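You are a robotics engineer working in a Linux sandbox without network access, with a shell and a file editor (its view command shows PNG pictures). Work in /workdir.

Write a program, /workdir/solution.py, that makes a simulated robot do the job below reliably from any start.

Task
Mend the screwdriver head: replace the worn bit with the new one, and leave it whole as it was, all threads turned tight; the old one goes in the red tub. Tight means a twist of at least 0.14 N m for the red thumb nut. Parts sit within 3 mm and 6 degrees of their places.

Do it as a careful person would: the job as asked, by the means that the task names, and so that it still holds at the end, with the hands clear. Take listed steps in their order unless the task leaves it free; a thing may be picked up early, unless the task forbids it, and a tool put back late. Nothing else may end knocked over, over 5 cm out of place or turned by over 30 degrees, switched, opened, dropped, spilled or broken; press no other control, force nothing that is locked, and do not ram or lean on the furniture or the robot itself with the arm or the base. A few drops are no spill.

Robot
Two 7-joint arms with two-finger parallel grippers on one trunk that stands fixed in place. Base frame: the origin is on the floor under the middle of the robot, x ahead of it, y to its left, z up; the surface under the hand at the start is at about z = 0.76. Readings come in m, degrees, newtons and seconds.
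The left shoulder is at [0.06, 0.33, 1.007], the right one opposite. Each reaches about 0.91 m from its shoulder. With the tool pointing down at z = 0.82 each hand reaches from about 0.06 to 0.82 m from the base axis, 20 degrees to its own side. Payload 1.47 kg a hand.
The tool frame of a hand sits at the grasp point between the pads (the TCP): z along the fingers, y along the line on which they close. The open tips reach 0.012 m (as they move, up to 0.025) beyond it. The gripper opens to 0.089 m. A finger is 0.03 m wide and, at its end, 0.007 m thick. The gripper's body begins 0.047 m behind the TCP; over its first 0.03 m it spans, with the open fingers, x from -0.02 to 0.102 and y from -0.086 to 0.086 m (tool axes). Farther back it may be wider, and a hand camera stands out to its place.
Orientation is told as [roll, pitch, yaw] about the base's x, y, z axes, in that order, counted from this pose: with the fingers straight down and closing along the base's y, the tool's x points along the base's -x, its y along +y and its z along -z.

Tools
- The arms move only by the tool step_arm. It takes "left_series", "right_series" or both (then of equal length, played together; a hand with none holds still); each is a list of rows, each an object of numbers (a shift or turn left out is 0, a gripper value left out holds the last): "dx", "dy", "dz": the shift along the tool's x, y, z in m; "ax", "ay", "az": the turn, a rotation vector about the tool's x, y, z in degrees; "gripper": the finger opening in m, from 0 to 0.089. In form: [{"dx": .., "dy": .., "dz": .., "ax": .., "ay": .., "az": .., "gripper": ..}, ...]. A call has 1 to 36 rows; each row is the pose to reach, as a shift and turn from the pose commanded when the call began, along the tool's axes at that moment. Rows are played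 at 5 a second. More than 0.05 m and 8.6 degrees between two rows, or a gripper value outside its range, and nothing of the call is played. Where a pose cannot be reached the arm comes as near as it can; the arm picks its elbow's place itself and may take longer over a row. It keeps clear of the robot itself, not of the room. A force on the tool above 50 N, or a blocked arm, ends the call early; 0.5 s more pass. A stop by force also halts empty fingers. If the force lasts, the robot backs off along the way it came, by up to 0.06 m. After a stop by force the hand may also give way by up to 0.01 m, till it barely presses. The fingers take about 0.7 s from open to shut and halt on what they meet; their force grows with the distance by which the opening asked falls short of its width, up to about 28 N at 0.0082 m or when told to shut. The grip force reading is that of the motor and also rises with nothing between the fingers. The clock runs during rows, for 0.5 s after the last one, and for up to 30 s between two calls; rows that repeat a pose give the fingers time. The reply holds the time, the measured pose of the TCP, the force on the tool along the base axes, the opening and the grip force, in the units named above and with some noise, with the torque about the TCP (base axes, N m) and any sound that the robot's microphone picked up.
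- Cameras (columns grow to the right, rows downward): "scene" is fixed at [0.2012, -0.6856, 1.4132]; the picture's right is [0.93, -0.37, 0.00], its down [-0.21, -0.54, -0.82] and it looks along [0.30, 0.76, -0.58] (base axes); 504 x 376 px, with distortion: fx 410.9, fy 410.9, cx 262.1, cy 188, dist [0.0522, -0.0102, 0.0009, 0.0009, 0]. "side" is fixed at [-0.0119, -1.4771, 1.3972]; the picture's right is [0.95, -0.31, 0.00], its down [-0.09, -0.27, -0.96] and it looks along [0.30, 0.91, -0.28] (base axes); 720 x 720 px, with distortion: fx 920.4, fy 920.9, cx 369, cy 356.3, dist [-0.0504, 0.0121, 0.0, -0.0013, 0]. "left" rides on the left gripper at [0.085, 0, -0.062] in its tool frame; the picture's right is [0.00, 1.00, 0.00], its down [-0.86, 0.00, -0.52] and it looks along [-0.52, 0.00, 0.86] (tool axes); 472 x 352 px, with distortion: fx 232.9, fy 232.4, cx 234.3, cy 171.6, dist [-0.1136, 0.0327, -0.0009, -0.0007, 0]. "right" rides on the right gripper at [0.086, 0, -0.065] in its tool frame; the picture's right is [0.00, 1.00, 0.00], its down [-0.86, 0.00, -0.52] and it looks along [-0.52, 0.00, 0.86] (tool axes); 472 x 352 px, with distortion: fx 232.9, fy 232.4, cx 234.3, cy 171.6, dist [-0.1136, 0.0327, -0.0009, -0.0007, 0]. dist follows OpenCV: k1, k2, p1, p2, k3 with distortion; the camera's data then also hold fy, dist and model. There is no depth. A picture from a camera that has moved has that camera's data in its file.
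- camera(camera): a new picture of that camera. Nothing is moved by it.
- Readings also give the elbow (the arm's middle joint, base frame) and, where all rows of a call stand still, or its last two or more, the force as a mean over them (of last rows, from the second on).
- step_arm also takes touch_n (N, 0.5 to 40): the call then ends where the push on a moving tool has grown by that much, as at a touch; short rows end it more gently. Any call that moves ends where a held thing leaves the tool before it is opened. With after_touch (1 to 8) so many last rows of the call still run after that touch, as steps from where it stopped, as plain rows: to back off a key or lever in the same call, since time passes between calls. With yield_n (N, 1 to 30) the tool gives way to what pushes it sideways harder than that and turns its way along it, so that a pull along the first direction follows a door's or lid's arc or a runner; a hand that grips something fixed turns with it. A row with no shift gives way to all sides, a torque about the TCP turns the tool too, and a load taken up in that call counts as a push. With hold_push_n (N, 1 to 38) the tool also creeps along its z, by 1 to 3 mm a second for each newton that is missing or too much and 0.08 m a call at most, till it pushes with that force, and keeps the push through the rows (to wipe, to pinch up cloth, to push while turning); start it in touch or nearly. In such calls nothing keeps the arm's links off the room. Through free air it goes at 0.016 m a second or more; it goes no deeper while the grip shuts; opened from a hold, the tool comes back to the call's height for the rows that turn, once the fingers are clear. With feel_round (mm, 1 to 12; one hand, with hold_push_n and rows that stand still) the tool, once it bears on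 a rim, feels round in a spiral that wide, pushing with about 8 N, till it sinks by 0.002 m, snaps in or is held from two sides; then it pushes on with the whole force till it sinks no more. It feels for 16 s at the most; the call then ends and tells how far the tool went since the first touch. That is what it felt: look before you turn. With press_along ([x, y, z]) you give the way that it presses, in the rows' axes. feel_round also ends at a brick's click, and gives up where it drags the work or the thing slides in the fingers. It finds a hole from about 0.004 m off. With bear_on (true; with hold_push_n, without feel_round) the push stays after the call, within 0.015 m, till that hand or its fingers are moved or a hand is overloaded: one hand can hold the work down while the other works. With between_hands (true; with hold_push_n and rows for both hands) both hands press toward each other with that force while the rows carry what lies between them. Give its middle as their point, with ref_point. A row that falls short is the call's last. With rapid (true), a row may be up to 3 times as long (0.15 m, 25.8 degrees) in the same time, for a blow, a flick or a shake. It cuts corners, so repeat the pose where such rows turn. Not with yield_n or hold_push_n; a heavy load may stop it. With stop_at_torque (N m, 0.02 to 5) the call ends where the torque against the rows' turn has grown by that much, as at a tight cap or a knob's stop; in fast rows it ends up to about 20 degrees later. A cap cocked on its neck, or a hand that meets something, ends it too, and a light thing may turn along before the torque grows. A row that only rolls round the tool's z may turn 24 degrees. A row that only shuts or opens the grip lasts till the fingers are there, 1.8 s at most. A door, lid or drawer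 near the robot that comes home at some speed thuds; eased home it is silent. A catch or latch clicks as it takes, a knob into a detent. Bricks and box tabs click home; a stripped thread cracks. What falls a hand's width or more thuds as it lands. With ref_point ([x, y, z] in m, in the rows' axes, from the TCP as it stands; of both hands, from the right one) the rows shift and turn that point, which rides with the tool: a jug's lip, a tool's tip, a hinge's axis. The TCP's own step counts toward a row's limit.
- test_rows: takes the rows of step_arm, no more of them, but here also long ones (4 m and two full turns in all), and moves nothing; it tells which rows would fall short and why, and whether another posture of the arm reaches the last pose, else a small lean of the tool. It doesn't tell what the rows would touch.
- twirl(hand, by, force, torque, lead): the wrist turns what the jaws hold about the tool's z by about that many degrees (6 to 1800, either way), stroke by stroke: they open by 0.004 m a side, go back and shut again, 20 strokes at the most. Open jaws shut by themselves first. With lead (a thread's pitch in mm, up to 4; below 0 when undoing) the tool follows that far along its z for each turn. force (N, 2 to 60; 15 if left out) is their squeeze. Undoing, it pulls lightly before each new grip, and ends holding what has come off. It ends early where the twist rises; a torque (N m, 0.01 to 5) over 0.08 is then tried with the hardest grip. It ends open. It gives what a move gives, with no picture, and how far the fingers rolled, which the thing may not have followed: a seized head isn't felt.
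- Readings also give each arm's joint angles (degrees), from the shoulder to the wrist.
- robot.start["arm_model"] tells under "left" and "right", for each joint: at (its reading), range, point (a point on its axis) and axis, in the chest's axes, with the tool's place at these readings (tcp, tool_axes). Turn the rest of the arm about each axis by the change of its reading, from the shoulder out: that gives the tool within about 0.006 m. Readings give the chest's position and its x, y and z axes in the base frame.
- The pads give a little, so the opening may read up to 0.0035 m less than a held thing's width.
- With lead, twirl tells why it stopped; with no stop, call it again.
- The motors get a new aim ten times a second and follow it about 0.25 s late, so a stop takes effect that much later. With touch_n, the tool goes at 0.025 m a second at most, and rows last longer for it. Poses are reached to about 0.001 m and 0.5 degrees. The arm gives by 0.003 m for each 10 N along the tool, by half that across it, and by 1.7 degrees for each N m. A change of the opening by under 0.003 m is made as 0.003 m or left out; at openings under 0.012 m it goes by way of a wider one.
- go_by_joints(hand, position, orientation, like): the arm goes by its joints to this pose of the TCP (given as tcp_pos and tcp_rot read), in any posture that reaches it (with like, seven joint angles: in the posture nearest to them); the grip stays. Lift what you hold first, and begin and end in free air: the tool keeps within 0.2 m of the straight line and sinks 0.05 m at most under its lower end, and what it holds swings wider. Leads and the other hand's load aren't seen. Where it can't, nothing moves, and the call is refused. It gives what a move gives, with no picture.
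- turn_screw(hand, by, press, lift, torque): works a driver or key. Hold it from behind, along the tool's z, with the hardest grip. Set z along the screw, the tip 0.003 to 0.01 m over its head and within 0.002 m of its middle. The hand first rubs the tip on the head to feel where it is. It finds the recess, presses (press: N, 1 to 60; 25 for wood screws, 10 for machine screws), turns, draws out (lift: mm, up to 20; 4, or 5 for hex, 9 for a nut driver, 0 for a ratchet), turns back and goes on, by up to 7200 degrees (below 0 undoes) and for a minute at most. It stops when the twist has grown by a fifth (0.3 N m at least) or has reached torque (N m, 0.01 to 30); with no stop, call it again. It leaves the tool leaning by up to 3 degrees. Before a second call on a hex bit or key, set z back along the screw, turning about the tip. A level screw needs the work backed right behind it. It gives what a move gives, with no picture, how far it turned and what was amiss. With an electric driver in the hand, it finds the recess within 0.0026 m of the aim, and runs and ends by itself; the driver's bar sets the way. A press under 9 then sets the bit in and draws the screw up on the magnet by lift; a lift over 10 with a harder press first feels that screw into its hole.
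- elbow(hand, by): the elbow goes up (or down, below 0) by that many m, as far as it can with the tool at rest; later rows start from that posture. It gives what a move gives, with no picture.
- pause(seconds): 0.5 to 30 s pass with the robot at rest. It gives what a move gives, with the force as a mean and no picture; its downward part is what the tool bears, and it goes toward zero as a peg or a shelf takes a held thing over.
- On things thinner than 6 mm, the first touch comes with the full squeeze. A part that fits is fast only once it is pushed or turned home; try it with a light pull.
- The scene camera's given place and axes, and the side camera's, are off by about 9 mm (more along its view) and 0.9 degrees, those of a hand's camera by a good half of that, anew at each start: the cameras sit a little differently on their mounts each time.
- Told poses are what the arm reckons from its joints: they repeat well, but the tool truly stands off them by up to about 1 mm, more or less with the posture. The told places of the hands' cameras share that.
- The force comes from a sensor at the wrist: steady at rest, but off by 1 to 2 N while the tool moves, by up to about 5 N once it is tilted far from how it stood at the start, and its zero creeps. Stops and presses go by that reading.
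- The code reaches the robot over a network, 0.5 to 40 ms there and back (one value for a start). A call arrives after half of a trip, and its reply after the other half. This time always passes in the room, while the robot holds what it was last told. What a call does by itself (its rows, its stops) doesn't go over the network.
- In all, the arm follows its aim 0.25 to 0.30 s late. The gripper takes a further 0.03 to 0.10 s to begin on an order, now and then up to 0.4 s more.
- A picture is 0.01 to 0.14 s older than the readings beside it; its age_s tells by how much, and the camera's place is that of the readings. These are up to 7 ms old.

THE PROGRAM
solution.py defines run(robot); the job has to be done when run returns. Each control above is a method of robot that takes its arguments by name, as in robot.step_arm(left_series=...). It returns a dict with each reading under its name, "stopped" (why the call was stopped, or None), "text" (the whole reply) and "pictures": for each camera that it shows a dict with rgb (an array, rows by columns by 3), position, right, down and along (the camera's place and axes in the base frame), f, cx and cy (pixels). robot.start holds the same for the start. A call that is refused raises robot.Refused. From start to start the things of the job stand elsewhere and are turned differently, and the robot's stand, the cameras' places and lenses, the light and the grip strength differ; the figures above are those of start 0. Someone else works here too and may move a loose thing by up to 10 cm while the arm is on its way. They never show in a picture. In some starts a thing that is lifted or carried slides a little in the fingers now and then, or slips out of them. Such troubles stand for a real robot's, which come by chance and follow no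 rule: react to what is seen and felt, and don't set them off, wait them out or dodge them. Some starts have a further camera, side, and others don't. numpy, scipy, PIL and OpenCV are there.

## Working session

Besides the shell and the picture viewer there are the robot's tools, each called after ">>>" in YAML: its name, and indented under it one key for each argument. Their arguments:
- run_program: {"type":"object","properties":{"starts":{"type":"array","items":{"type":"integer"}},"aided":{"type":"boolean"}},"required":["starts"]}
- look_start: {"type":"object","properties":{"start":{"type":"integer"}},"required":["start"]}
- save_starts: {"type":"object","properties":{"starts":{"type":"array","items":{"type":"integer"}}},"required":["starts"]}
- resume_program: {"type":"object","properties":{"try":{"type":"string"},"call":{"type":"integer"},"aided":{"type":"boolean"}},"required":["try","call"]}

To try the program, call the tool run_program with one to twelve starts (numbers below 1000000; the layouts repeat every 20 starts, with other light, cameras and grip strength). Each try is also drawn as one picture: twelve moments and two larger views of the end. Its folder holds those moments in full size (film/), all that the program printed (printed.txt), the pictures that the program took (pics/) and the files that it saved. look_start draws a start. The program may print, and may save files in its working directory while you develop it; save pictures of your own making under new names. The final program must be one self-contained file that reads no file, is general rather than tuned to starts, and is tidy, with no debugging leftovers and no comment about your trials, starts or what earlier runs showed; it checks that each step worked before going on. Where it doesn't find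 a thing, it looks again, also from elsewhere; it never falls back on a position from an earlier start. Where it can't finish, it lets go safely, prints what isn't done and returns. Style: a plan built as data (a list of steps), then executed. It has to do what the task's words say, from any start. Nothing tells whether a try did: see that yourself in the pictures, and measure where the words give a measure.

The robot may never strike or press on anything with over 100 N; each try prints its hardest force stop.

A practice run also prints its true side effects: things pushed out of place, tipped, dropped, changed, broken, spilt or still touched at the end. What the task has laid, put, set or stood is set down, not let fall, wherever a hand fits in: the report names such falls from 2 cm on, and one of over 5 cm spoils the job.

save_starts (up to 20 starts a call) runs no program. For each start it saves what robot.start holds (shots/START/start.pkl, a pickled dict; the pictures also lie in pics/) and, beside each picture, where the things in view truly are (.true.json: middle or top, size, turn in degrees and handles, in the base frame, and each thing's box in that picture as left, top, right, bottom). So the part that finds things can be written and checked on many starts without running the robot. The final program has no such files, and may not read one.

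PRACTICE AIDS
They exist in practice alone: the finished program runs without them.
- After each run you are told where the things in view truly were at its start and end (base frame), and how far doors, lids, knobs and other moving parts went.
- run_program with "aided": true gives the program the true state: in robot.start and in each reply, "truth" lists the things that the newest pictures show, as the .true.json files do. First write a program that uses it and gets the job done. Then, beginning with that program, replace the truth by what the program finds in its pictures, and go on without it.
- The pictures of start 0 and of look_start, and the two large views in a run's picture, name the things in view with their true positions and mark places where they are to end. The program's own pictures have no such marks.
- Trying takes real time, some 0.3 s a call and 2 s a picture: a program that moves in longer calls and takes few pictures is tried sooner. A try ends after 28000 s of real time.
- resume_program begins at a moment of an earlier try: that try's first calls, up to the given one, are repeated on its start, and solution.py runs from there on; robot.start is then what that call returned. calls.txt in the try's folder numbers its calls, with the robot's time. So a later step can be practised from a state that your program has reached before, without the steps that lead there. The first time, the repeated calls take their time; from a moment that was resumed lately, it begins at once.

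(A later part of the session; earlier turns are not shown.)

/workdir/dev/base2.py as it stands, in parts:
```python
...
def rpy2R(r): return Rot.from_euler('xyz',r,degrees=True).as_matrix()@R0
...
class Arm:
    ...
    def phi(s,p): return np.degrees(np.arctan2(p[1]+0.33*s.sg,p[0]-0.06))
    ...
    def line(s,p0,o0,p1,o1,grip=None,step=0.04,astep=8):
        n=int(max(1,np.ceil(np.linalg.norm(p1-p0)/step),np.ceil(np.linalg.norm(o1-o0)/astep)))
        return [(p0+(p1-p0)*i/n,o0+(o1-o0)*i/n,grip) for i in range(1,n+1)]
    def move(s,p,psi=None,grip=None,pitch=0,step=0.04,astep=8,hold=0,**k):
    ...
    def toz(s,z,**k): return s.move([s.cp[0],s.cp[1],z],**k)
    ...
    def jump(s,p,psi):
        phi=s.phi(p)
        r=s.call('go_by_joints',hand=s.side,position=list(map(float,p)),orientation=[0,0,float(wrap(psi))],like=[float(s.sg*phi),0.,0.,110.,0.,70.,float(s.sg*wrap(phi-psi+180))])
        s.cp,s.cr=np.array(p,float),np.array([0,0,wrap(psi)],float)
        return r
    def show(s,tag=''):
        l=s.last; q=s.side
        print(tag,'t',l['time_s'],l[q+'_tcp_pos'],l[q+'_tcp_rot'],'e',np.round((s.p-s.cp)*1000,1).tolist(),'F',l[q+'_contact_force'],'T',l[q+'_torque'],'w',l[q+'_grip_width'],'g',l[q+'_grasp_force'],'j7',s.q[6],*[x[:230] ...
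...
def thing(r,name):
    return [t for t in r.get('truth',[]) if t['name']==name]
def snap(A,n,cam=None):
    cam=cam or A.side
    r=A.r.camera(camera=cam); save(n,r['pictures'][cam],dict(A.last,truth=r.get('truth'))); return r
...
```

View /workdir/m.png

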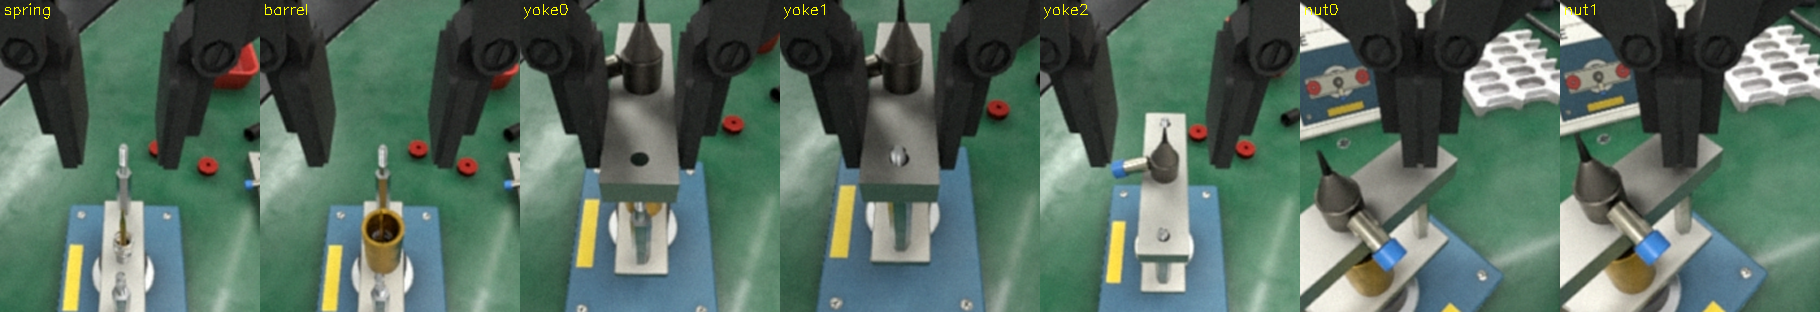

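```bash
cd /workdir; D=runs/010_start2; ls $D/film; python3 - <<'E'
import json
for n in ['spring','barrel','yoke0','yoke2','nut0']:
    d=json.load(open(f'/workdir/runs/010_start2/{n}.json'))
    print(n,d['read']['time_s'],[(t['name'],t['centre'],t.get('tilt')) for t in d['read']['truth'] if any(k in t['name'] for k in('nut','collar','new bit'))])
E
grep -n -E '^(29[0-9]|30[0-3]) ' $D/calls.txt; diff <(head -295 runs/009_start2/calls.txt) <(head -295 $D/calls.txt) | head
```

```text
00_434s.png
01_457s.png
02_481s.png
03_481s.png
04_508s.png
05_535s.png
06_566s.png
07_596s.png
08_628s.png
09_628s.png
10_661s.png
11_677s.png
spring 551.7 [('new bit', [0.451, -0.238, 0.859], 0), ('black collar', [0.518, 0.001, 0.769], 90), ('red thumb nut', [0.48, -0.08, 0.766], 0), ('red thumb nut', [0.42, -0.08, 0.766], 0)]
barrel 596.0 [('new bit', [0.451, -0.238, 0.859], 0), ('black collar', [0.518, 0.001, 0.769], 90), ('red thumb nut', [0.48, -0.08, 0.766], 0), ('red thumb nut', [0.42, -0.08, 0.766], 0)]
yoke0 607.8 [('new bit', [0.451, -0.238, 0.859], 0), ('black collar', [0.518, 0.001, 0.769], 90), ('red thumb nut', [0.48, -0.08, 0.766], 0), ('red thumb nut', [0.42, -0.08, 0.766], 0)]
yoke2 643.1 [('new bit', [0.451, -0.238, 0.859], 0), ('black collar', [0.518, 0.001, 0.769], 90), ('red thumb nut', [0.48, -0.08, 0.766], 0), ('red thumb nut', [0.42, -0.08, 0.766], 0)]
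nut0 657.8 [('new bit', [0.451, -0.238, 0.859], 0), ('black collar', [0.518, 0.001, 0.769], 90), ('red thumb nut', [0.48, -0.08, 0.766], 0), ('red thumb nut', [0.359, -0.018, 0.766], 0)]
290:290 531.3 s step_arm
291:291 532.3 s step_arm
292:292 532.3 s camera
293:293 534.3 s step_arm
294:294 535.5 s step_arm
295:295 535.5 s camera
296:296 537.5 s step_arm
297:297 539.1 s step_arm
298:298 540.7 s step_arm
299:299 541.9 s step_arm
300:300 543.4 s step_arm
301:301 545.2 s step_arm
302:302 546.2 s step_arm
303:303 549.4 s step_arm
253,295c253,295
< 253 483.2 s step_arm
< 254 486.6 s step_arm
< 255 486.6 s camera
< 256 487.7 s step_arm
< 257 487.7 s camera
< 258 488.9 s step_arm
< 259 490.1 s step_arm
< 260 490.1 s camera
< 261 491.7 s step_arm
```

View /workdir/runs/010_start2/film.png

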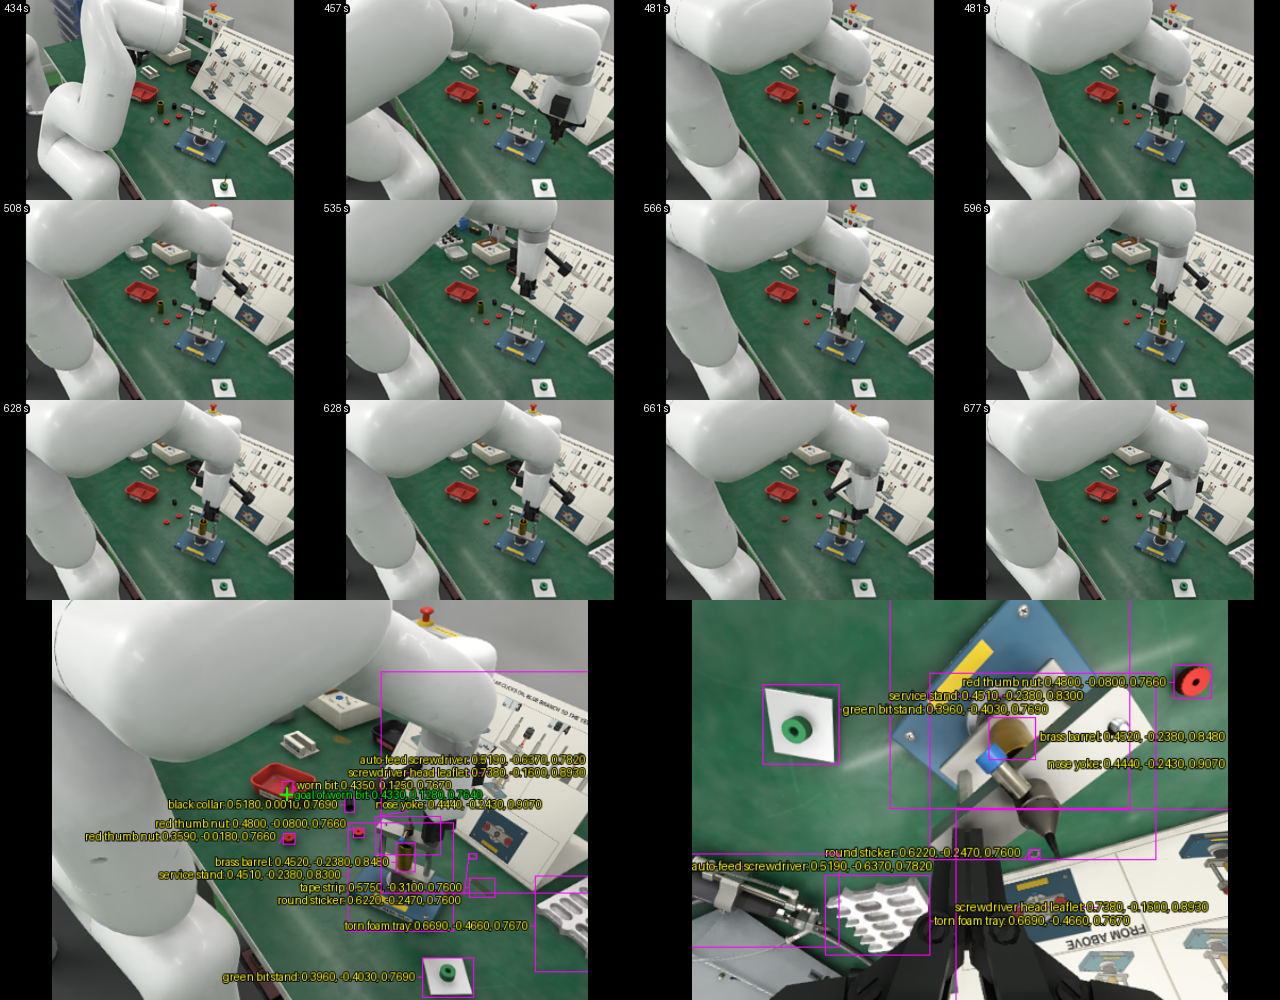

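```bash
cd /workdir; cat > dev/ortho.py <<'E'
import pickle,numpy as np,cv2,json,glob
def project(pic,P):
    d=P-np.array(pic['position']); z=d@np.array(pic['along']); x=d@np.array(pic['right'])/z; y=d@np.array(pic['down'])/z
    k1,k2,p1,p2,k3=pic['dist']; r2=x*x+y*y; g=1+r2*(k1+r2*(k2+r2*k3))
    u=pic['cx']+pic['f']*(x*g+2*p1*x*y+p2*(r2+2*x*x)); v=pic['cy']+pic['fy']*(y*g+p1*(r2+2*y*y)+2*p2*x*y)
    bad=(z<0.01)|(r2>2.5); u[bad]=-1
    return u,v
if __name__=='__main__':
  ims=[]
  for s in range(20):
    st=pickle.load(open(f'shots/{s}/start.pkl','rb'))
    X,Y=np.meshgrid(np.arange(0.9,0.15,-0.003),np.arange(0.5,-0.65,-0.003),indexing='ij'); P=np.stack([X,Y,0*X+0.76],-1)
    o=[]
    for c in('left','right'):
        u,v=project(st['pictures'][c],P); o.append(cv2.remap(st['pictures'][c]['rgb'],u.astype('f'),v.astype('f'),1))
    ym=(st['left_tcp_pos'][1]+st['right_tcp_pos'][1])/2
    im=np.where((Y>ym)[...,None],o[0],o[1])[:,:,::-1].copy()
    for x in(0.3,0.5,0.7): cv2.line(im,(0,int((0.9-x)/0.003)),(400,int((0.9-x)/0.003)),(0,255,255),1)
    cv2.line(im,(167,0),(167,300),(0,255,255),1); cv2.putText(im,str(s),(5,20),0,0.7,(255,0,255),2)
    ims.append(im)
  cv2.imwrite('m.png',np.vstack([np.hstack(ims[i*5:i*5+5]) for i in range(4)]))
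E
python3 dev/ortho.py
```

```text
(no output)
```

View /workdir/m.png

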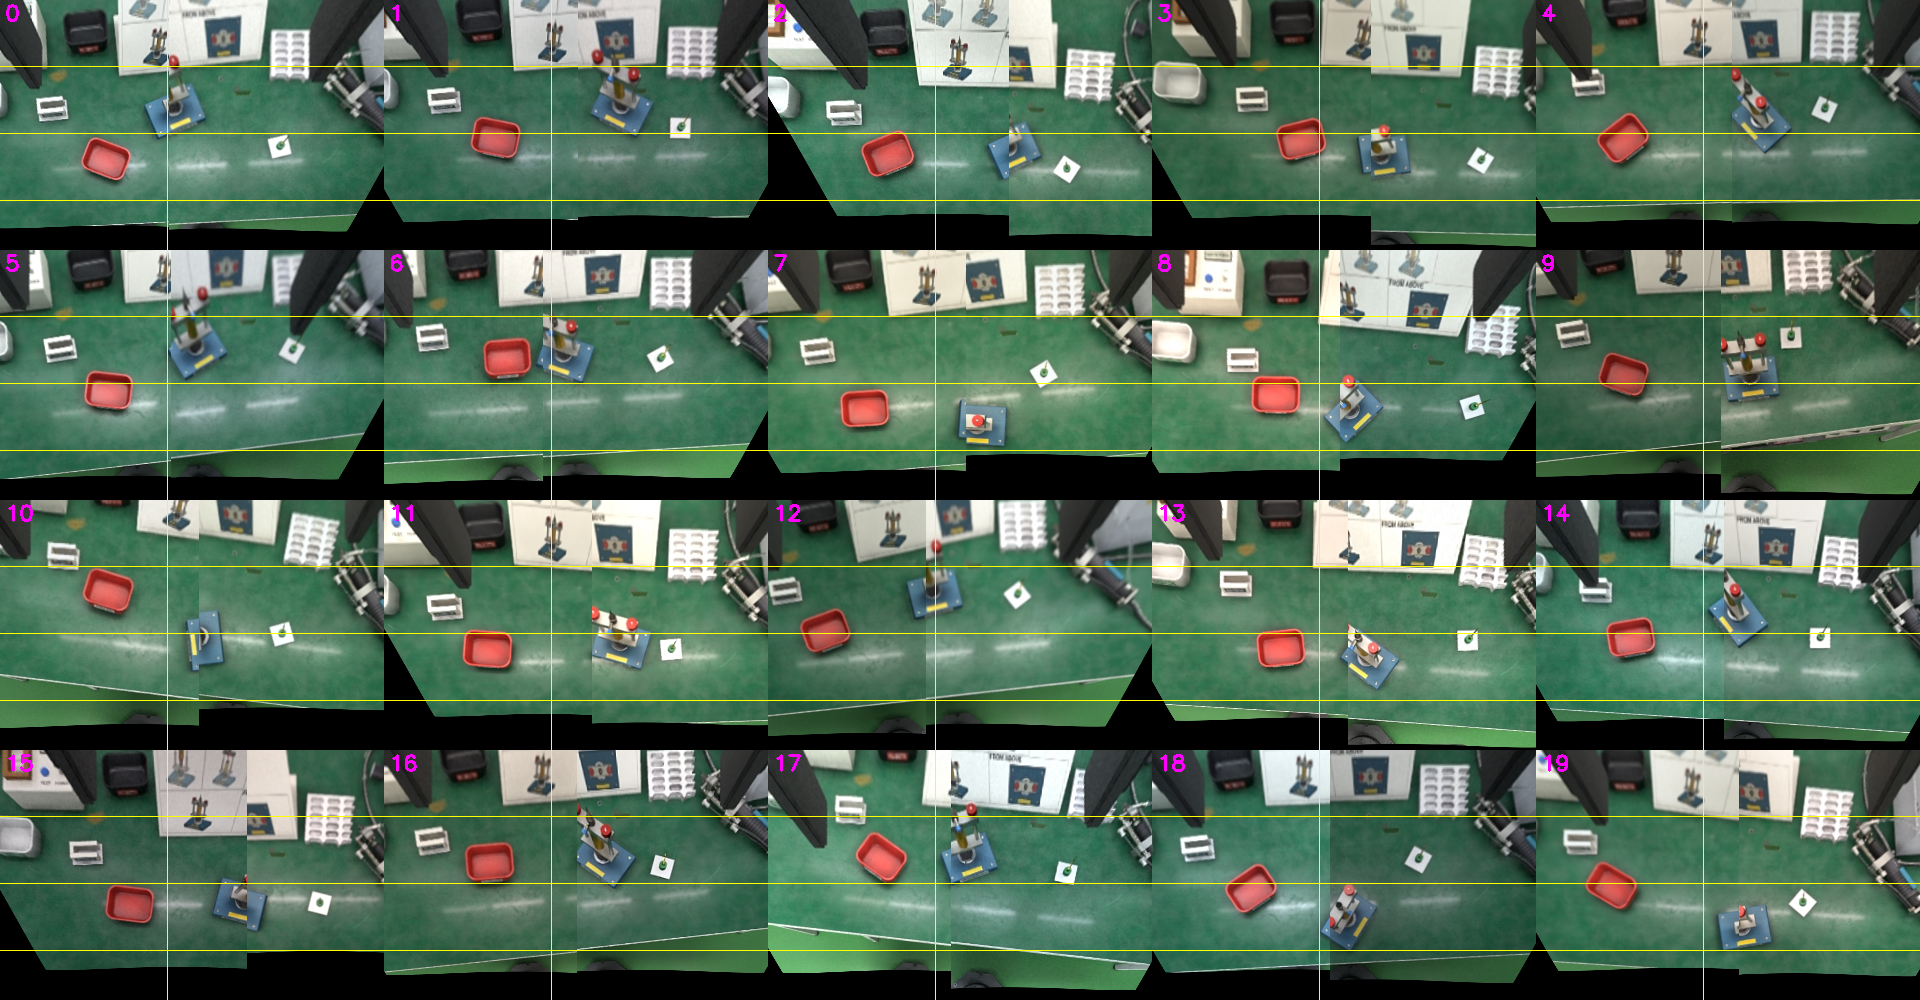

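```bash
cd /workdir; cat > dev/e10.py <<'E'
CAM=np.array([0.086,0,-0.065]); ALONG=np.array([-0.519,0,0.855])
def view(t,d,psi,pitch):
    R=rpy2R([0,pitch,psi]); return np.array(t)-R@ALONG*d-R@CAM
def run(robot):
    st={'last':robot.start}
    A=Arm(robot,'right',st); L=Arm(robot,'left',st)
    L.move([0.22,0.5,1.18]); L.show('L')
    p=view([0.47,-0.45,0.76],0.44,270,31)
    A.jump([0.42,-0.4,1.15],270); A.show('jump'); print(A.q)
    for i,y in enumerate((-0.45,-0.2,0.05)):
        A.move(view([0.47,y,0.76],0.44,270,31),270,pitch=31,hold=1); r=snap(A,f'survey{i}'); A.show(); print(A.q)
        for t in thing(r,'service stand'): S=np.array(t['centre']); yaw=t['yaw']
        for t in thing(r,'green bit stand'): B=np.array(t['centre'])
    S[2]=0.86; B[2]=0.78
    for i,(a,d) in enumerate([(310,0.22),(225,0.20),(135,0.22),(50,0.20)]):
        ps=A.phi(S)+a
        A.move(view(S,d,ps,0),ps,hold=1); snap(A,f'cal{i}'); A.show()
    A.toz(1.0)
    for i,(a,d) in enumerate([(90,0.2),(180,0.2)]):
        ps=A.phi(B)+a
        p=view(B,d,ps,15); A.move([p[0],p[1],1.0],ps,pitch=15); A.move([p[0],p[1],max(p[2],0.9)],hold=1); snap(A,f'bit{i}'); A.show(); A.toz(1.0)
E
cat dev/base2.py dev/e10.py > solution.py
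```

```text
(no output)
```

>>> run_program:
  starts: [1,6,12,17,18,19]
  aided: true

```text
start 1: the program crashed; ended at 26 s after 25 calls; force stops 0; side effects: none; picture: runs/011_start1/film.png
truly, at the start (base frame, m): service stand middle [0.568, -0.207, 0.83], turned -116.0 degrees; new bit middle [0.514, -0.379, 0.8], turned -91.0 degrees; brass barrel middle [0.568, -0.207, 0.848], turned -116.0 degrees; nose yoke middle [0.56, -0.203, 0.897], turned -116.0 degrees; red thumb nut middle [0.586, -0.171, 0.891], turned -116.0 degrees; red thumb nut middle [0.55, -0.243, 0.891], turned -116.0 degrees; head scrap top [0.472, 0.163, 0.764], turned -102.0 degrees; red tub middle [0.472, 0.163, 0.777], turned -102.0 degrees; green bit stand middle [0.514, -0.379, 0.769], turned -91.0 degrees; tape strip middle [0.629, -0.256, 0.76], turned -89.0 degrees; round sticker middle [0.673, -0.191, 0.76], turned -18.0 degrees
truly, at the end (base frame, m): service stand middle [0.568, -0.207, 0.83], turned -116.0 degrees; new bit middle [0.514, -0.379, 0.8], turned -91.0 degrees; brass barrel middle [0.568, -0.207, 0.848], turned -116.0 degrees; nose yoke middle [0.56, -0.203, 0.897], turned -116.0 degrees; red thumb nut middle [0.586, -0.171, 0.891], turned -116.0 degrees; red thumb nut middle [0.55, -0.243, 0.891], turned -116.0 degrees; head scrap top [0.472, 0.163, 0.764], turned -102.0 degrees; green bit stand middle [0.514, -0.379, 0.769], turned -91.0 degrees; tape strip middle [0.629, -0.256, 0.76], turned -89.0 degrees; separator door middle [0.721, -0.608, 0.974], turned to 0.0 degrees (shut 0.0, open 110.0); torn foam tray middle [0.728, -0.408, 0.767], turned -92.0 degrees; clear screw tube middle [0.607, -0.631, 0.823];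 auto-feed screwdriver middle [0.585, -0.585, 0.782], turned -138.0 degrees; screwdriver trigger middle [0.546, -0.637, 0.803], turned to -0.0 degrees (shut 0.0, open 3.0); round sticker middle [0.673, -0.191, 0.76], turned -18.0 degrees; screwdriver direction switch middle [0.498, -0.675, 0.8], slid to -0.004 (shut -0.004, open 0.004)
truly, parts that move: separator door turns from 0 (shut) to 110 (open) degrees: 0 at the start, 0 to 0 on the way, 0 at the end; vibration dial turns from -110 (shut) to 110 (open) degrees: -0 at the start, -0 to -0 on the way, -0 at the end; screwdriver trigger turns from 0 (shut) to 3 (open) degrees: -0 at the start, -0 to -0 on the way, -0 at the end; screwdriver direction switch slides from -4 (shut) to 4 (open) mm: -4 at the start, -4 to -4 on the way, -4 at the end
 0.1 j7 -125.8
[ -16.7    5.3  -20.2   91.2   26.8  102.2 -125.8]
 t 9.9 [0.4697, -0.2381, 1.1001] [-0.2, 31.0, -90.0] e [-0.3, 0.2, 0.0] F [-0.8, -0.4, 0.0] T [0.02, -0.1, -0.05] w 0.0888 g 0.1 j7 -98.7
[ -1.6 -13.1  -2.3 113.6  30.6  83.1 -98.7]
 t 12.2 [0.4701, 0.012, 1.1001] [-0.2, 31.0, -90.0] e [0.1, 0.3, 0.0] F [-0.9, -0.3, 0.0] T [0.03, -0.12, -0.06] w 0.0888 g 0.0 j7 -71.4
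[ 12.1  -2.8  17.1 105.8  31.   64.1 -71.4]
 t 14.5 [0.5456, -0.1906, 0.9832] [0.2, -0.1, -36.3] e [0.3, -0.3, 0.1] F [0.0, 0.0, 0.1] T [-0.02, -0.01, 0.01] w 0.0888 g 0.2 j7 -126.7
 t 16.8 [0.5775, -0.1921, 0.9651] [-0.2, 0.0, -121.6] e [0.2, -0.3, -0.9] F [0.0, 0.0, -0.1] T [0.01, 0.01, 0.0] w 0.0888 g 0.1 j7 -42.4
 t 19.5 [0.5921, -0.2222, 0.983] [-0.2, 0.0, 148.5] e [0.0, -0.5, -0.1] F [-0.1, -0.1, -0.1] T [0.02, -0.03, 0.0] w 0.0888 g 0.0 j7 42.6
 t 21.8 [0.5599, -0.2224, 0.9657] [-0.3, -0.1, 63.6] e [-0.2, 0.5, -0.3] F [-0.1, 0.0, 0.2] T [0.0, -0.01, 0.0] w 0.0888 g 0.1 j7 127.6
 t 25.2 [0.5153, -0.3692, 0.8994] [0.0, 15.0, 83.8] e [0.2, -0.4, -0.6] F [0.3, 0.1, -0.1] T [-0.03, 0.05, 0.0] w 0.0888 g 0.1 j7 107.8
Traceback (most recent call last):
  File "solution.py", line 108, in run
    p=view(B,d,ps,15); A.move([p[0],p[1],1.0],ps,pitch=15); A.move([p[0],p[1],max(p[2],0.9)],hold=1); snap(A,f'bit{i}'); A.show(); A.toz(1.0)
                       ~~~~~~^^^^^^^^^^^^^^^^^^^^^^^^^^^^^
  File "solution.py", line 58, in move
    if abs(j7-s.phi(p)+s.phi(s.cp)-d)<170: s.path(s.line(s.cp,s.cr,s.cp,o1,grip,astep=22))
                                           ~~~~~~^^^^^^^^^^^^^^^^^^^^^^^^^^^^^^^^^^^^^^^^^
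  File "solution.py", line 42, in path
    r=s.rows([row(Ra.T@(p-s.cp),Rot.from_matrix(Ra.T@rpy2R(o)).as_rotvec(degrees=True),g) for p,o,g in ch],**k)
  File "solution.py", line 37, in rows
    def rows(s,rows,**k): return s.call('step_arm',**{s.side+'_series':rows},**k)
                                 ~~~~~~^^^^^^^^^^^^^^^^^^^^^^^^^^^^^^^^^^^^^^^^^^
  File "solution.py", line 34, in call
    r=getattr(s.r,name)(**k)
Refused: row 1 steps farther than a row can; nothing moved

start 6: the program crashed; ended at 27 s after 25 calls; force stops 0; side effects: none; picture: runs/011_start6/film.png
truly, at the start (base frame, m): service stand middle [0.579, -0.038, 0.83], turned -109.0 degrees; new bit middle [0.575, -0.322, 0.8], turned -61.0 degrees; brass barrel middle [0.579, -0.038, 0.848], turned -109.0 degrees; nose yoke middle [0.571, -0.035, 0.897], turned -109.0 degrees; red thumb nut middle [0.592, 0.0, 0.891], turned -109.0 degrees; red thumb nut middle [0.566, -0.076, 0.891], turned -109.0 degrees; head scrap top [0.557, 0.138, 0.764], turned -85.0 degrees; red tub middle [0.557, 0.138, 0.777], turned -85.0 degrees
truly, at the end (base frame, m): service stand middle [0.579, -0.038, 0.83], turned -109.0 degrees; new bit middle [0.575, -0.322, 0.8], turned -61.0 degrees; brass barrel middle [0.579, -0.038, 0.848], turned -109.0 degrees; nose yoke middle [0.571, -0.035, 0.897], turned -109.0 degrees; red thumb nut middle [0.592, 0.0, 0.891], turned -109.0 degrees; red thumb nut middle [0.566, -0.076, 0.891], turned -109.0 degrees; head scrap top [0.557, 0.138, 0.764], turned -85.0 degrees; green bit stand middle [0.575, -0.322, 0.769], turned -61.0 degrees; tape strip middle [0.686, -0.21, 0.76], turned -87.0 degrees; torn foam tray middle [0.79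, -0.359, 0.767], turned -90.0 degrees; round sticker middle [0.728, -0.143, 0.76], turned -16.0 degrees; clear screw tube middle [0.677, -0.586, 0.823]; auto-feed screwdriver middle [0.653, -0.54, 0.782], turned -136.0 degrees; screwdriver trigger middle [0.616, -0.594, 0.803], turned to -0.0 degrees (shut 0.0, open 3.0); screwdriver direction switch middle [0.569, -0.633, 0.8], slid to -0.004 (shut -0.004, open 0.004); screwdriver head leaflet middle [0.84, -0.042, 0.893], turned -86.0 degrees
truly, parts that move: separator door turns from 0 (shut) to 110 (open) degrees: 0 at the start, 0 to 0 on the way, 0 at the end; screwdriver trigger turns from 0 (shut) to 3 (open) degrees: -0 at the start, -0 to -0 on the way, -0 at the end; screwdriver direction switch slides from -4 (shut) to 4 (open) mm: -4 at the start, -4 to -4 on the way, -4 at the end
 0.0888 g 0.1 j7 -125.7
[ -17.2    5.4  -19.7   91.1   26.7  102.3 -125.7]
 t 8.5 [0.4696, -0.2381, 1.1002] [0.2, 30.8, -89.9] e [-0.4, 0.2, 0.1] F [0.4, -0.3, 0.3] T [0.01, 0.06, 0.03] w 0.0888 g 0.0 j7 -98.7
[ -2.1 -13.3  -1.8 113.8  30.6  82.8 -98.7]
 t 10.9 [0.4696, 0.0122, 1.1004] [0.0, 30.9, -90.0] e [-0.4, 0.5, 0.3] F [0.2, -0.1, 0.5] T [-0.02, 0.03, 0.02] w 0.0888 g 0.2 j7 -71.3
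[ 11.7  -2.9  17.6 106.   30.9  63.9 -71.3]
 t 13.8 [0.5524, -0.0276, 0.9831] [0.1, 0.1, -20.6] e [-0.2, 0.5, -0.0] F [0.1, 0.0, -0.1] T [-0.01, 0.02, 0.0] w 0.0888 g 0.1 j7 -123.1
 t 16.2 [0.5838, -0.0207, 0.965] [0.0, 0.1, -105.6] e [0.0, 0.2, -1.0] F [0.0, -0.2, 0.4] T [0.04, 0.01, -0.01] w 0.0888 g 0.0 j7 -41.3
 t 19.0 [0.6062, -0.0462, 0.9824] [-0.1, 0.0, 164.2] e [0.1, -0.6, -0.7] F [0.0, 0.0, -0.3] T [0.01, 0.01, 0.0] w 0.0888 g 0.1 j7 41.8
 t 21.5 [0.5757, -0.0554, 0.9663] [-0.3, -0.1, 79.3] e [-0.0, 0.1, 0.3] F [0.2, -0.1, 0.2] T [0.02, 0.02, 0.0] w 0.0888 g 0.1 j7 124.2
 t 25.7 [0.5747, -0.3119, 0.8996] [0.0, 14.9, 90.8] e [-0.1, -0.1, -0.4] F [0.2, 0.2, 0.0] T [-0.01, 0.02, 0.0] w 0.0888 g 0.1 j7 101.7
Traceback (most recent call last):
  File "solution.py", line 108, in run
    p=view(B,d,ps,15); A.move([p[0],p[1],1.0],ps,pitch=15); A.move([p[0],p[1],max(p[2],0.9)],hold=1); snap(A,f'bit{i}'); A.show(); A.toz(1.0)
                       ~~~~~~^^^^^^^^^^^^^^^^^^^^^^^^^^^^^
  File "solution.py", line 58, in move
    if abs(j7-s.phi(p)+s.phi(s.cp)-d)<170: s.path(s.line(s.cp,s.cr,s.cp,o1,grip,astep=22))
                                           ~~~~~~^^^^^^^^^^^^^^^^^^^^^^^^^^^^^^^^^^^^^^^^^
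  File "solution.py", line 42, in path
    r=s.rows([row(Ra.T@(p-s.cp),Rot.from_matrix(Ra.T@rpy2R(o)).as_rotvec(degrees=True),g) for p,o,g in ch],**k)
  File "solution.py", line 37, in rows
    def rows(s,rows,**k): return s.call('step_arm',**{s.side+'_series':rows},**k)
                                 ~~~~~~^^^^^^^^^^^^^^^^^^^^^^^^^^^^^^^^^^^^^^^^^^
  File "solution.py", line 34, in call
    r=getattr(s.r,name)(**k)
Refused: row 1 steps farther than a row can; nothing moved

start 12: the program crashed; ended at 26 s after 25 calls; force stops 0; side effects: none; picture: runs/011_start12/film.png
truly, at the start (base frame, m): service stand middle [0.615, 0.001, 0.83], turned -76.0 degrees; new bit middle [0.614, -0.249, 0.8], turned -52.0 degrees; brass barrel middle [0.615, 0.001, 0.848], turned -76.0 degrees; nose yoke middle [0.607, -0.001, 0.897], turned -76.0 degrees; red thumb nut middle [0.606, 0.039, 0.891], turned -76.0 degrees; red thumb nut middle [0.625, -0.038, 0.891], turned -76.0 degrees; head scrap top [0.498, 0.32, 0.764], turned -70.0 degrees
truly, at the end (base frame, m): service stand middle [0.615, 0.001, 0.83], turned -76.0 degrees; new bit middle [0.614, -0.249, 0.8], turned -52.0 degrees; brass barrel middle [0.615, 0.001, 0.848], turned -76.0 degrees; nose yoke middle [0.607, -0.001, 0.897], turned -76.0 degrees; red thumb nut middle [0.606, 0.039, 0.891], turned -76.0 degrees; red thumb nut middle [0.625, -0.038, 0.891], turned -76.0 degrees; head scrap top [0.498, 0.32, 0.764], turned -70.0 degrees; green bit stand middle [0.614, -0.249, 0.769], turned -52.0 degrees; tape strip middle [0.708, -0.121, 0.76], turned -85.0 degrees; separator door middle [0.827, -0.465, 0.974], turned to 0.0 degrees (shut 0.0, open 110.0); torn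 foam tray middle [0.818, -0.265, 0.767], turned -88.0 degrees; clear screw tube middle [0.714, -0.496, 0.823]; auto-feed screwdriver middle [0.689, -0.452, 0.782], turned -134.0 degrees; round sticker middle [0.747, -0.052, 0.76], turned -14.0 degrees; screwdriver trigger middle [0.654, -0.507, 0.803], turned to -0.0 degrees (shut 0.0, open 3.0); screwdriver direction switch middle [0.608, -0.548, 0.8], slid to -0.004 (shut -0.004, open 0.004)
truly, parts that move: screwdriver direction switch slides from -4 (shut) to 4 (open) mm: -4 at the start, -4 to -4 on the way, -4 at the end; screwdriver trigger turns from 0 (shut) to 3 (open) degrees: -0 at the start, -0 to -0 on the way, -0 at the end; vibration dial turns from -110 (shut) to 110 (open) degrees: -0 at the start, -0 to -0 on the way, -0 at the end; feeder power switch turns from -24 (shut) to 24 (open) degrees: 24 at the start, 24 to 24 on the way, 24 at the end; separator door turns from 0 (shut) to 110 (open) degrees: 0 at the start, 0 to 0 on the way, 0 at the end
.0889 g 0.1 j7 -126.0
[ -16.9    5.4  -20.2   91.    26.8  102.5 -126. ]
 t 8.3 [0.4696, -0.2376, 1.0998] [0.3, 30.9, -89.6] e [-0.4, 0.7, -0.3] F [0.0, -0.2, 0.1] T [0.02, 0.0, 0.0] w 0.0889 g 0.1 j7 -98.9
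[ -1.7 -13.2  -2.1 113.8  30.6  82.7 -98.9]
 t 10.5 [0.4695, 0.0121, 1.1004] [0.1, 30.9, -90.1] e [-0.5, 0.4, 0.3] F [0.0, -0.1, 0.3] T [-0.01, 0.0, -0.01] w 0.0889 g 0.0 j7 -71.2
[ 12.   -3.   17.3 106.1  30.9  63.8 -71.2]
 t 13.3 [0.5879, 0.011, 0.9826] [0.0, 0.0, -19.0] e [-0.5, 0.7, -0.5] F [0.4, -0.2, -0.2] T [0.03, 0.06, -0.01] w 0.0889 g 0.1 j7 -122.3
 t 15.9 [0.6198, 0.0182, 0.9663] [-0.1, 0.0, -104.3] e [0.4, -0.1, 0.3] F [0.1, -0.1, 0.3] T [0.01, 0.02, -0.01] w 0.0889 g 0.1 j7 -41.9
 t 18.5 [0.642, -0.0067, 0.9827] [-0.2, -0.1, 165.8] e [-0.3, -0.8, -0.4] F [0.1, 0.0, 0.1] T [0.0, 0.01, -0.01] w 0.0889 g 0.1 j7 40.9
 t 21.1 [0.6121, -0.0166, 0.9668] [0.0, -0.2, 80.8] e [-0.1, -0.0, 0.8] F [0.0, 0.3, 0.2] T [-0.04, 0.0, -0.01] w 0.0889 g 0.1 j7 122.2
 t 25.2 [0.6129, -0.2394, 0.9001] [-0.1, 15.2, 98.3] e [0.4, -0.5, 0.1] F [0.1, -0.2, 0.1] T [0.04, 0.02, -0.01] w 0.0889 g 0.1 j7 97.0
Traceback (most recent call last):
  File "solution.py", line 108, in run
    p=view(B,d,ps,15); A.move([p[0],p[1],1.0],ps,pitch=15); A.move([p[0],p[1],max(p[2],0.9)],hold=1); snap(A,f'bit{i}'); A.show(); A.toz(1.0)
                       ~~~~~~^^^^^^^^^^^^^^^^^^^^^^^^^^^^^
  File "solution.py", line 58, in move
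    if abs(j7-s.phi(p)+s.phi(s.cp)-d)<170: s.path(s.line(s.cp,s.cr,s.cp,o1,grip,astep=22))
                                           ~~~~~~^^^^^^^^^^^^^^^^^^^^^^^^^^^^^^^^^^^^^^^^^
  File "solution.py", line 42, in path
    r=s.rows([row(Ra.T@(p-s.cp),Rot.from_matrix(Ra.T@rpy2R(o)).as_rotvec(degrees=True),g) for p,o,g in ch],**k)
  File "solution.py", line 37, in rows
    def rows(s,rows,**k): return s.call('step_arm',**{s.side+'_series':rows},**k)
                                 ~~~~~~^^^^^^^^^^^^^^^^^^^^^^^^^^^^^^^^^^^^^^^^^^
  File "solution.py", line 34, in call
    r=getattr(s.r,name)(**k)
Refused: row 1 steps farther than a row can; nothing moved

start 17: the program crashed; ended at 28 s after 25 calls; force stops 0; side effects: none; picture: runs/011_start17/film.png
truly, at the start (base frame, m): service stand middle [0.573, -0.103, 0.83], turned -70.0 degrees; new bit middle [0.534, -0.398, 0.8], turned -103.0 degrees; brass barrel middle [0.573, -0.103, 0.848], turned -70.0 degrees; nose yoke middle [0.565, -0.105, 0.897], turned -70.0 degrees; red thumb nut middle [0.559, -0.065, 0.891], turned -70.0 degrees; red thumb nut middle [0.586, -0.14, 0.891], turned -70.0 degrees; head scrap top [0.572, 0.161, 0.764], turned -126.0 degrees; red tub middle [0.572, 0.161, 0.777], turned -126.0 degrees
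truly, at the end (base frame, m): service stand middle [0.573, -0.103, 0.83], turned -70.0 degrees; new bit middle [0.534, -0.398, 0.8], turned -103.0 degrees; brass barrel middle [0.573, -0.103, 0.848], turned -70.0 degrees; nose yoke middle [0.565, -0.105, 0.897], turned -70.0 degrees; red thumb nut middle [0.559, -0.065, 0.891], turned -70.0 degrees; red thumb nut middle [0.586, -0.14, 0.891], turned -70.0 degrees; head scrap top [0.572, 0.161, 0.764], turned -126.0 degrees; green bit stand middle [0.534, -0.398, 0.769], turned -103.0 degrees; tape strip middle [0.684, -0.315, 0.76], turned -97.0 degrees; torn foam tray middle [0.76, -0.48, 0.767], turned -100.0 degrees; auto-feed screwdriver middle [0.594, -0.635, 0.782], turned -147.0 degrees; clear screw tube middle [0.608, -0.683, 0.823]; screwdriver head leaflet middle [0.831, -0.177, 0.893], turned -95.0 degrees
truly, parts that move: separator door turns from 0 (shut) to 110 (open) degrees: 0 at the start, 0 to 0 on the way, 0 at the end; screwdriver trigger turns from 0 (shut) to 3 (open) degrees: -0 at the start, -0 to -0 on the way, -0 at the end; screwdriver direction switch slides from -4 (shut) to 4 (open) mm: -4 at the start, -4 to -4 on the way, -4 at the end
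.0888 g 0.1 j7 -125.7
[ -17.     5.2  -19.9   91.4   26.7  102.2 -125.7]
 t 8.8 [0.4695, -0.2377, 1.0997] [0.0, 31.1, -89.9] e [-0.5, 0.6, -0.4] F [0.2, -0.6, -0.2] T [0.08, 0.02, 0.0] w 0.0888 g 0.0 j7 -98.9
[ -1.9 -13.1  -2.  113.7  30.8  82.9 -98.9]
 t 11.1 [0.4696, 0.0123, 1.0999] [0.0, 31.2, -89.9] e [-0.4, 0.6, -0.2] F [0.1, -0.5, -0.2] T [0.07, 0.01, 0.0] w 0.0888 g 0.1 j7 -71.6
[ 11.8  -2.9  17.4 106.1  31.2  63.9 -71.6]
 t 13.6 [0.5478, -0.0904, 0.9827] [-0.1, 0.0, -26.0] e [0.1, 0.2, -0.4] F [0.1, 0.0, 0.1] T [-0.02, 0.01, 0.0] w 0.0888 g 0.1 j7 -124.7
 t 15.9 [0.5794, -0.0865, 0.9652] [-0.2, -0.1, -111.1] e [-0.0, -0.1, -0.8] F [0.3, -0.1, 0.0] T [0.01, 0.04, 0.0] w 0.0888 g 0.2 j7 -41.7
 t 18.6 [0.599, -0.1134, 0.9833] [0.0, -0.2, 158.7] e [-0.3, -0.2, 0.2] F [-0.1, 0.0, -0.2] T [0.01, -0.03, 0.0] w 0.0888 g 0.0 j7 42.4
 t 20.9 [0.5678, -0.1199, 0.966] [0.1, 0.0, 74.1] e [-0.3, 0.2, 0.0] F [0.2, 0.1, 0.3] T [-0.02, 0.03, -0.01] w 0.0888 g 0.0 j7 125.6
 t 25.7 [0.536, -0.3877, 0.8992] [0.1, 14.9, 81.9] e [0.5, 0.2, -0.8] F [0.3, 0.2, 0.2] T [-0.02, 0.04, -0.01] w 0.0888 g 0.1 j7 105.0
Traceback (most recent call last):
  File "solution.py", line 108, in run
    p=view(B,d,ps,15); A.move([p[0],p[1],1.0],ps,pitch=15); A.move([p[0],p[1],max(p[2],0.9)],hold=1); snap(A,f'bit{i}'); A.show(); A.toz(1.0)
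                       ~~~~~~^^^^^^^^^^^^^^^^^^^^^^^^^^^^^
  File "solution.py", line 58, in move
    if abs(j7-s.phi(p)+s.phi(s.cp)-d)<170: s.path(s.line(s.cp,s.cr,s.cp,o1,grip,astep=22))
                                           ~~~~~~^^^^^^^^^^^^^^^^^^^^^^^^^^^^^^^^^^^^^^^^^
  File "solution.py", line 42, in path
    r=s.rows([row(Ra.T@(p-s.cp),Rot.from_matrix(Ra.T@rpy2R(o)).as_rotvec(degrees=True),g) for p,o,g in ch],**k)
  File "solution.py", line 37, in rows
    def rows(s,rows,**k): return s.call('step_arm',**{s.side+'_series':rows},**k)
                                 ~~~~~~^^^^^^^^^^^^^^^^^^^^^^^^^^^^^^^^^^^^^^^^^^
  File "solution.py", line 34, in call
    r=getattr(s.r,name)(**k)
Refused: row 1 steps farther than a row can; nothing moved

start 18: the program crashed; ended at 30 s after 25 calls; force stops 0; side effects: none; picture: runs/011_start18/film.png
truly, at the start (base frame, m): service stand middle [0.39, -0.084, 0.83], turned -32.0 degrees; new bit middle [0.565, -0.289, 0.8], turned -119.0 degrees; brass barrel middle [0.39, -0.084, 0.848], turned -32.0 degrees; nose yoke middle [0.385, -0.091, 0.897], turned -32.0 degrees; red thumb nut middle [0.356, -0.063, 0.891], turned -32.0 degrees; red thumb nut middle [0.424, -0.104, 0.891], turned -32.0 degrees; head scrap top [0.474, 0.199, 0.764], turned -56.0 degrees; red tub middle [0.474, 0.199, 0.777], turned -56.0 degrees
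truly, at the end (base frame, m): service stand middle [0.39, -0.084, 0.83], turned -32.0 degrees; new bit middle [0.565, -0.289, 0.8], turned -119.0 degrees; brass barrel middle [0.39, -0.084, 0.848], turned -32.0 degrees; nose yoke middle [0.385, -0.091, 0.897], turned -32.0 degrees; red thumb nut middle [0.356, -0.063, 0.891], turned -32.0 degrees; red thumb nut middle [0.424, -0.104, 0.891], turned -32.0 degrees; head scrap top [0.474, 0.199, 0.764], turned -56.0 degrees; green bit stand middle [0.565, -0.289, 0.769], turned -119.0 degrees; tape strip middle [0.654, -0.21, 0.76], turned -88.0 degrees; round sticker middle [0.697, -0.144, 0.76], turned -17.0 degrees; torn foam tray middle [0.757, -0.36, 0.767], turned -91.0 degrees; separator door middle [0.754, -0.56, 0.974], turned to 0.0 degrees (shut 0.0, open 110.0); clear screw tube middle [0.64, -0.585, 0.823]; auto-feed screwdriver middle [0.618, -0.54, 0.782], turned -137.0 degrees; screwdriver trigger middle [0.579, -0.593, 0.803], turned to -0.0 degrees (shut 0.0, open 3.0); screwdriver head leaflet middle [0.834, -0.048, 0.893], turned -89.0 degrees
truly, parts that move: vibration dial turns from -110 (shut) to 110 (open) degrees: -0 at the start, -0 to -0 on the way, -0 at the end; separator door turns from 0 (shut) to 110 (open) degrees: 0 at the start, 0 to 0 on the way, 0 at the end; screwdriver trigger turns from 0 (shut) to 3 (open) degrees: -0 at the start, -0 to -0 on the way, -0 at the end; screwdriver direction switch slides from -4 (shut) to 4 (open) mm: -4 at the start, -4 to -4 on the way, -4 at the end; feeder power switch turns from -24 (shut) to 24 (open) degrees: 24 at the start, 24 to 24 on the way, 24 at the end
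.0 j7 -125.8
[ -16.6    5.4  -20.2   91.1   26.7  102.4 -125.8]
 t 10.1 [0.4701, -0.2379, 1.1002] [0.2, 30.9, -89.9] e [0.1, 0.4, 0.1] F [-0.2, -0.4, -0.2] T [0.05, 0.0, -0.02] w 0.0887 g 0.1 j7 -98.7
[ -1.6 -13.1  -2.2 113.7  30.5  82.7 -98.7]
 t 12.5 [0.4697, 0.0121, 1.0999] [0.2, 30.9, -89.9] e [-0.3, 0.4, -0.2] F [-0.4, -0.1, 0.0] T [0.0, -0.03, -0.04] w 0.0887 g 0.2 j7 -71.3
[ 12.1  -2.9  17.2 106.1  30.8  63.8 -71.3]
 t 15.5 [0.3619, -0.0781, 0.9829] [0.2, 0.0, -13.4] e [-0.7, -0.6, -0.2] F [-0.2, 0.3, 0.2] T [-0.05, -0.02, 0.0] w 0.0887 g 0.1 j7 -131.9
 t 17.9 [0.3927, -0.0664, 0.966] [0.1, 0.0, -98.2] e [0.1, -0.0, -0.0] F [-0.2, -0.2, 0.6] T [0.03, -0.02, 0.0] w 0.0887 g 0.0 j7 -48.2
 t 20.5 [0.4185, -0.0882, 0.9833] [0.1, -0.1, 171.7] e [0.6, -0.1, 0.2] F [-0.5, 0.0, -0.3] T [-0.01, -0.06, 0.0] w 0.0887 g 0.0 j7 36.6
 t 22.9 [0.3893, -0.1016, 0.9656] [0.0, -0.2, 86.6] e [0.3, 0.2, -0.4] F [-0.2, -0.3, 0.1] T [0.04, -0.03, 0.0] w 0.0887 g 0.1 j7 115.3
 t 28.8 [0.5643, -0.2792, 0.9005] [-0.1, 14.9, 94.6] e [0.1, -0.4, 0.5] F [-0.2, 0.2, 0.2] T [-0.02, -0.04, 0.02] w 0.0887 g 0.1 j7 113.9
Traceback (most recent call last):
  File "solution.py", line 108, in run
    p=view(B,d,ps,15); A.move([p[0],p[1],1.0],ps,pitch=15); A.move([p[0],p[1],max(p[2],0.9)],hold=1); snap(A,f'bit{i}'); A.show(); A.toz(1.0)
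                       ~~~~~~^^^^^^^^^^^^^^^^^^^^^^^^^^^^^
  File "solution.py", line 58, in move
    if abs(j7-s.phi(p)+s.phi(s.cp)-d)<170: s.path(s.line(s.cp,s.cr,s.cp,o1,grip,astep=22))
                                           ~~~~~~^^^^^^^^^^^^^^^^^^^^^^^^^^^^^^^^^^^^^^^^^
  File "solution.py", line 42, in path
    r=s.rows([row(Ra.T@(p-s.cp),Rot.from_matrix(Ra.T@rpy2R(o)).as_rotvec(degrees=True),g) for p,o,g in ch],**k)
  File "solution.py", line 37, in rows
    def rows(s,rows,**k): return s.call('step_arm',**{s.side+'_series':rows},**k)
                                 ~~~~~~^^^^^^^^^^^^^^^^^^^^^^^^^^^^^^^^^^^^^^^^^^
  File "solution.py", line 34, in call
    r=getattr(s.r,name)(**k)
Refused: row 1 steps farther than a row can; nothing moved

start 19: the program crashed; ended at 27 s after 25 calls; force stops 0; side effects: none; picture: runs/011_start19/film.png
truly, at the start (base frame, m): service stand middle [0.364, -0.129, 0.83], turned -81.0 degrees; new bit middle [0.436, -0.302, 0.8], turned -131.0 degrees; brass barrel middle [0.364, -0.129, 0.848], turned -81.0 degrees; nose yoke middle [0.355, -0.13, 0.897], turned -81.0 degrees; red thumb nut middle [0.358, -0.089, 0.891], turned -81.0 degrees; red thumb nut middle [0.37, -0.168, 0.891], turned -81.0 degrees; head scrap top [0.481, 0.261, 0.764], turned -121.0 degrees; green bit stand middle [0.436, -0.302, 0.769], turned -131.0 degrees; red tub middle [0.481, 0.261, 0.777], turned -121.0 degrees; tape strip middle [0.604, -0.211, 0.76], turned -94.0 degrees; separator door middle [0.663, -0.57, 0.974], turned to 0.0 degrees (shut 0.0, open 110.0); screwdriver trigger middle [0.486, -0.583, 0.803], turned to -0.0 degrees (shut 0.0, open 3.0); clear screw tube middle [0.547, -0.582, 0.823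]
truly, at the end (base frame, m): service stand middle [0.364, -0.129, 0.83], turned -81.0 degrees; new bit middle [0.436, -0.302, 0.8], turned -131.0 degrees; brass barrel middle [0.364, -0.129, 0.848], turned -81.0 degrees; nose yoke middle [0.355, -0.13, 0.897], turned -81.0 degrees; red thumb nut middle [0.358, -0.089, 0.891], turned -81.0 degrees; red thumb nut middle [0.37, -0.168, 0.891], turned -81.0 degrees; head scrap top [0.481, 0.261, 0.764], turned -121.0 degrees; green bit stand middle [0.436, -0.302, 0.769], turned -131.0 degrees; tape strip middle [0.604, -0.211, 0.76], turned -94.0 degrees; auto-feed screwdriver middle [0.53, -0.534, 0.782], turned -144.0 degrees; round sticker middle [0.655, -0.15, 0.76], turned -24.0 degrees; screwdriver trigger middle [0.486, -0.583, 0.803], turned to -0.0 degrees (shut 0.0, open 3.0); torn foam tray middle [0.689, -0.372, 0.767], turned -97.0 degrees; clear screw tube middle [0.547, -0.582, 0.823]; separator door middle [0.663, -0.57, 0.974], turned to 0.0 degrees (shut 0.0, open 110.0); screwdriver direction switch middle [0.434, -0.615, 0.8], slid to -0.004 (shut -0.004, open 0.004)
truly, parts that move: separator door turns from 0 (shut) to 110 (open) degrees: 0 at the start, 0 to 0 on the way, 0 at the end; screwdriver trigger turns from 0 (shut) to 3 (open) degrees: -0 at the start, -0 to -0 on the way, -0 at the end; screwdriver direction switch slides from -4 (shut) to 4 (open) mm: -4 at the start, -4 to -4 on the way, -4 at the end
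.1 j7 -125.4
[ -17.     5.3  -19.8   91.2   26.6  102.3 -125.4]
 t 10.0 [0.4695, -0.238, 1.1003] [0.1, 30.7, -90.1] e [-0.5, 0.3, 0.2] F [-0.7, -0.3, 0.5] T [0.01, -0.06, -0.06] w 0.0888 g 0.0 j7 -98.5
[ -2.  -13.2  -1.9 113.8  30.5  82.8 -98.5]
 t 12.3 [0.4697, 0.0122, 1.1003] [-0.1, 30.9, -90.1] e [-0.3, 0.5, 0.2] F [-0.5, -0.2, 0.6] T [0.0, -0.04, -0.05] w 0.0888 g 0.1 j7 -71.2
[ 11.8  -2.8  17.5 105.9  30.9  64.  -71.2]
 t 15.1 [0.3365, -0.121, 0.9827] [-0.1, -0.1, -16.5] e [-0.5, -0.0, -0.4] F [-0.3, -0.1, 0.1] T [0.02, -0.04, 0.01] w 0.0888 g 0.0 j7 -134.0
 t 17.4 [0.3675, -0.1113, 0.966] [-0.2, 0.0, -101.7] e [-0.1, 0.3, 0.0] F [-0.2, -0.1, 0.0] T [0.02, -0.03, 0.0] w 0.0888 g 0.0 j7 -54.2
 t 19.9 [0.3912, -0.1351, 0.9826] [0.1, -0.2, 168.5] e [-0.4, -0.5, -0.5] F [-0.1, 0.1, -0.2] T [-0.01, -0.01, 0.01] w 0.0888 g 0.0 j7 24.9
 t 22.2 [0.3626, -0.1466, 0.9657] [0.0, -0.2, 83.5] e [0.6, 0.1, -0.3] F [0.1, 0.0, -0.1] T [0.0, 0.01, 0.01] w 0.0888 g 0.0 j7 96.8
 t 25.9 [0.4351, -0.2913, 0.8999] [0.2, 14.9, 94.3] e [-0.1, 0.5, -0.1] F [0.1, 0.3, 0.0] T [-0.05, 0.0, 0.01] w 0.0888 g 0.0 j7 86.9
Traceback (most recent call last):
  File "solution.py", line 108, in run
    p=view(B,d,ps,15); A.move([p[0],p[1],1.0],ps,pitch=15); A.move([p[0],p[1],max(p[2],0.9)],hold=1); snap(A,f'bit{i}'); A.show(); A.toz(1.0)
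                       ~~~~~~^^^^^^^^^^^^^^^^^^^^^^^^^^^^^
  File "solution.py", line 58, in move
    if abs(j7-s.phi(p)+s.phi(s.cp)-d)<170: s.path(s.line(s.cp,s.cr,s.cp,o1,grip,astep=22))
                                           ~~~~~~^^^^^^^^^^^^^^^^^^^^^^^^^^^^^^^^^^^^^^^^^
  File "solution.py", line 42, in path
    r=s.rows([row(Ra.T@(p-s.cp),Rot.from_matrix(Ra.T@rpy2R(o)).as_rotvec(degrees=True),g) for p,o,g in ch],**k)
  File "solution.py", line 37, in rows
    def rows(s,rows,**k): return s.call('step_arm',**{s.side+'_series':rows},**k)
                                 ~~~~~~^^^^^^^^^^^^^^^^^^^^^^^^^^^^^^^^^^^^^^^^^^
  File "solution.py", line 34, in call
    r=getattr(s.r,name)(**k)
Refused: row 1 steps farther than a row can; nothing moved
```

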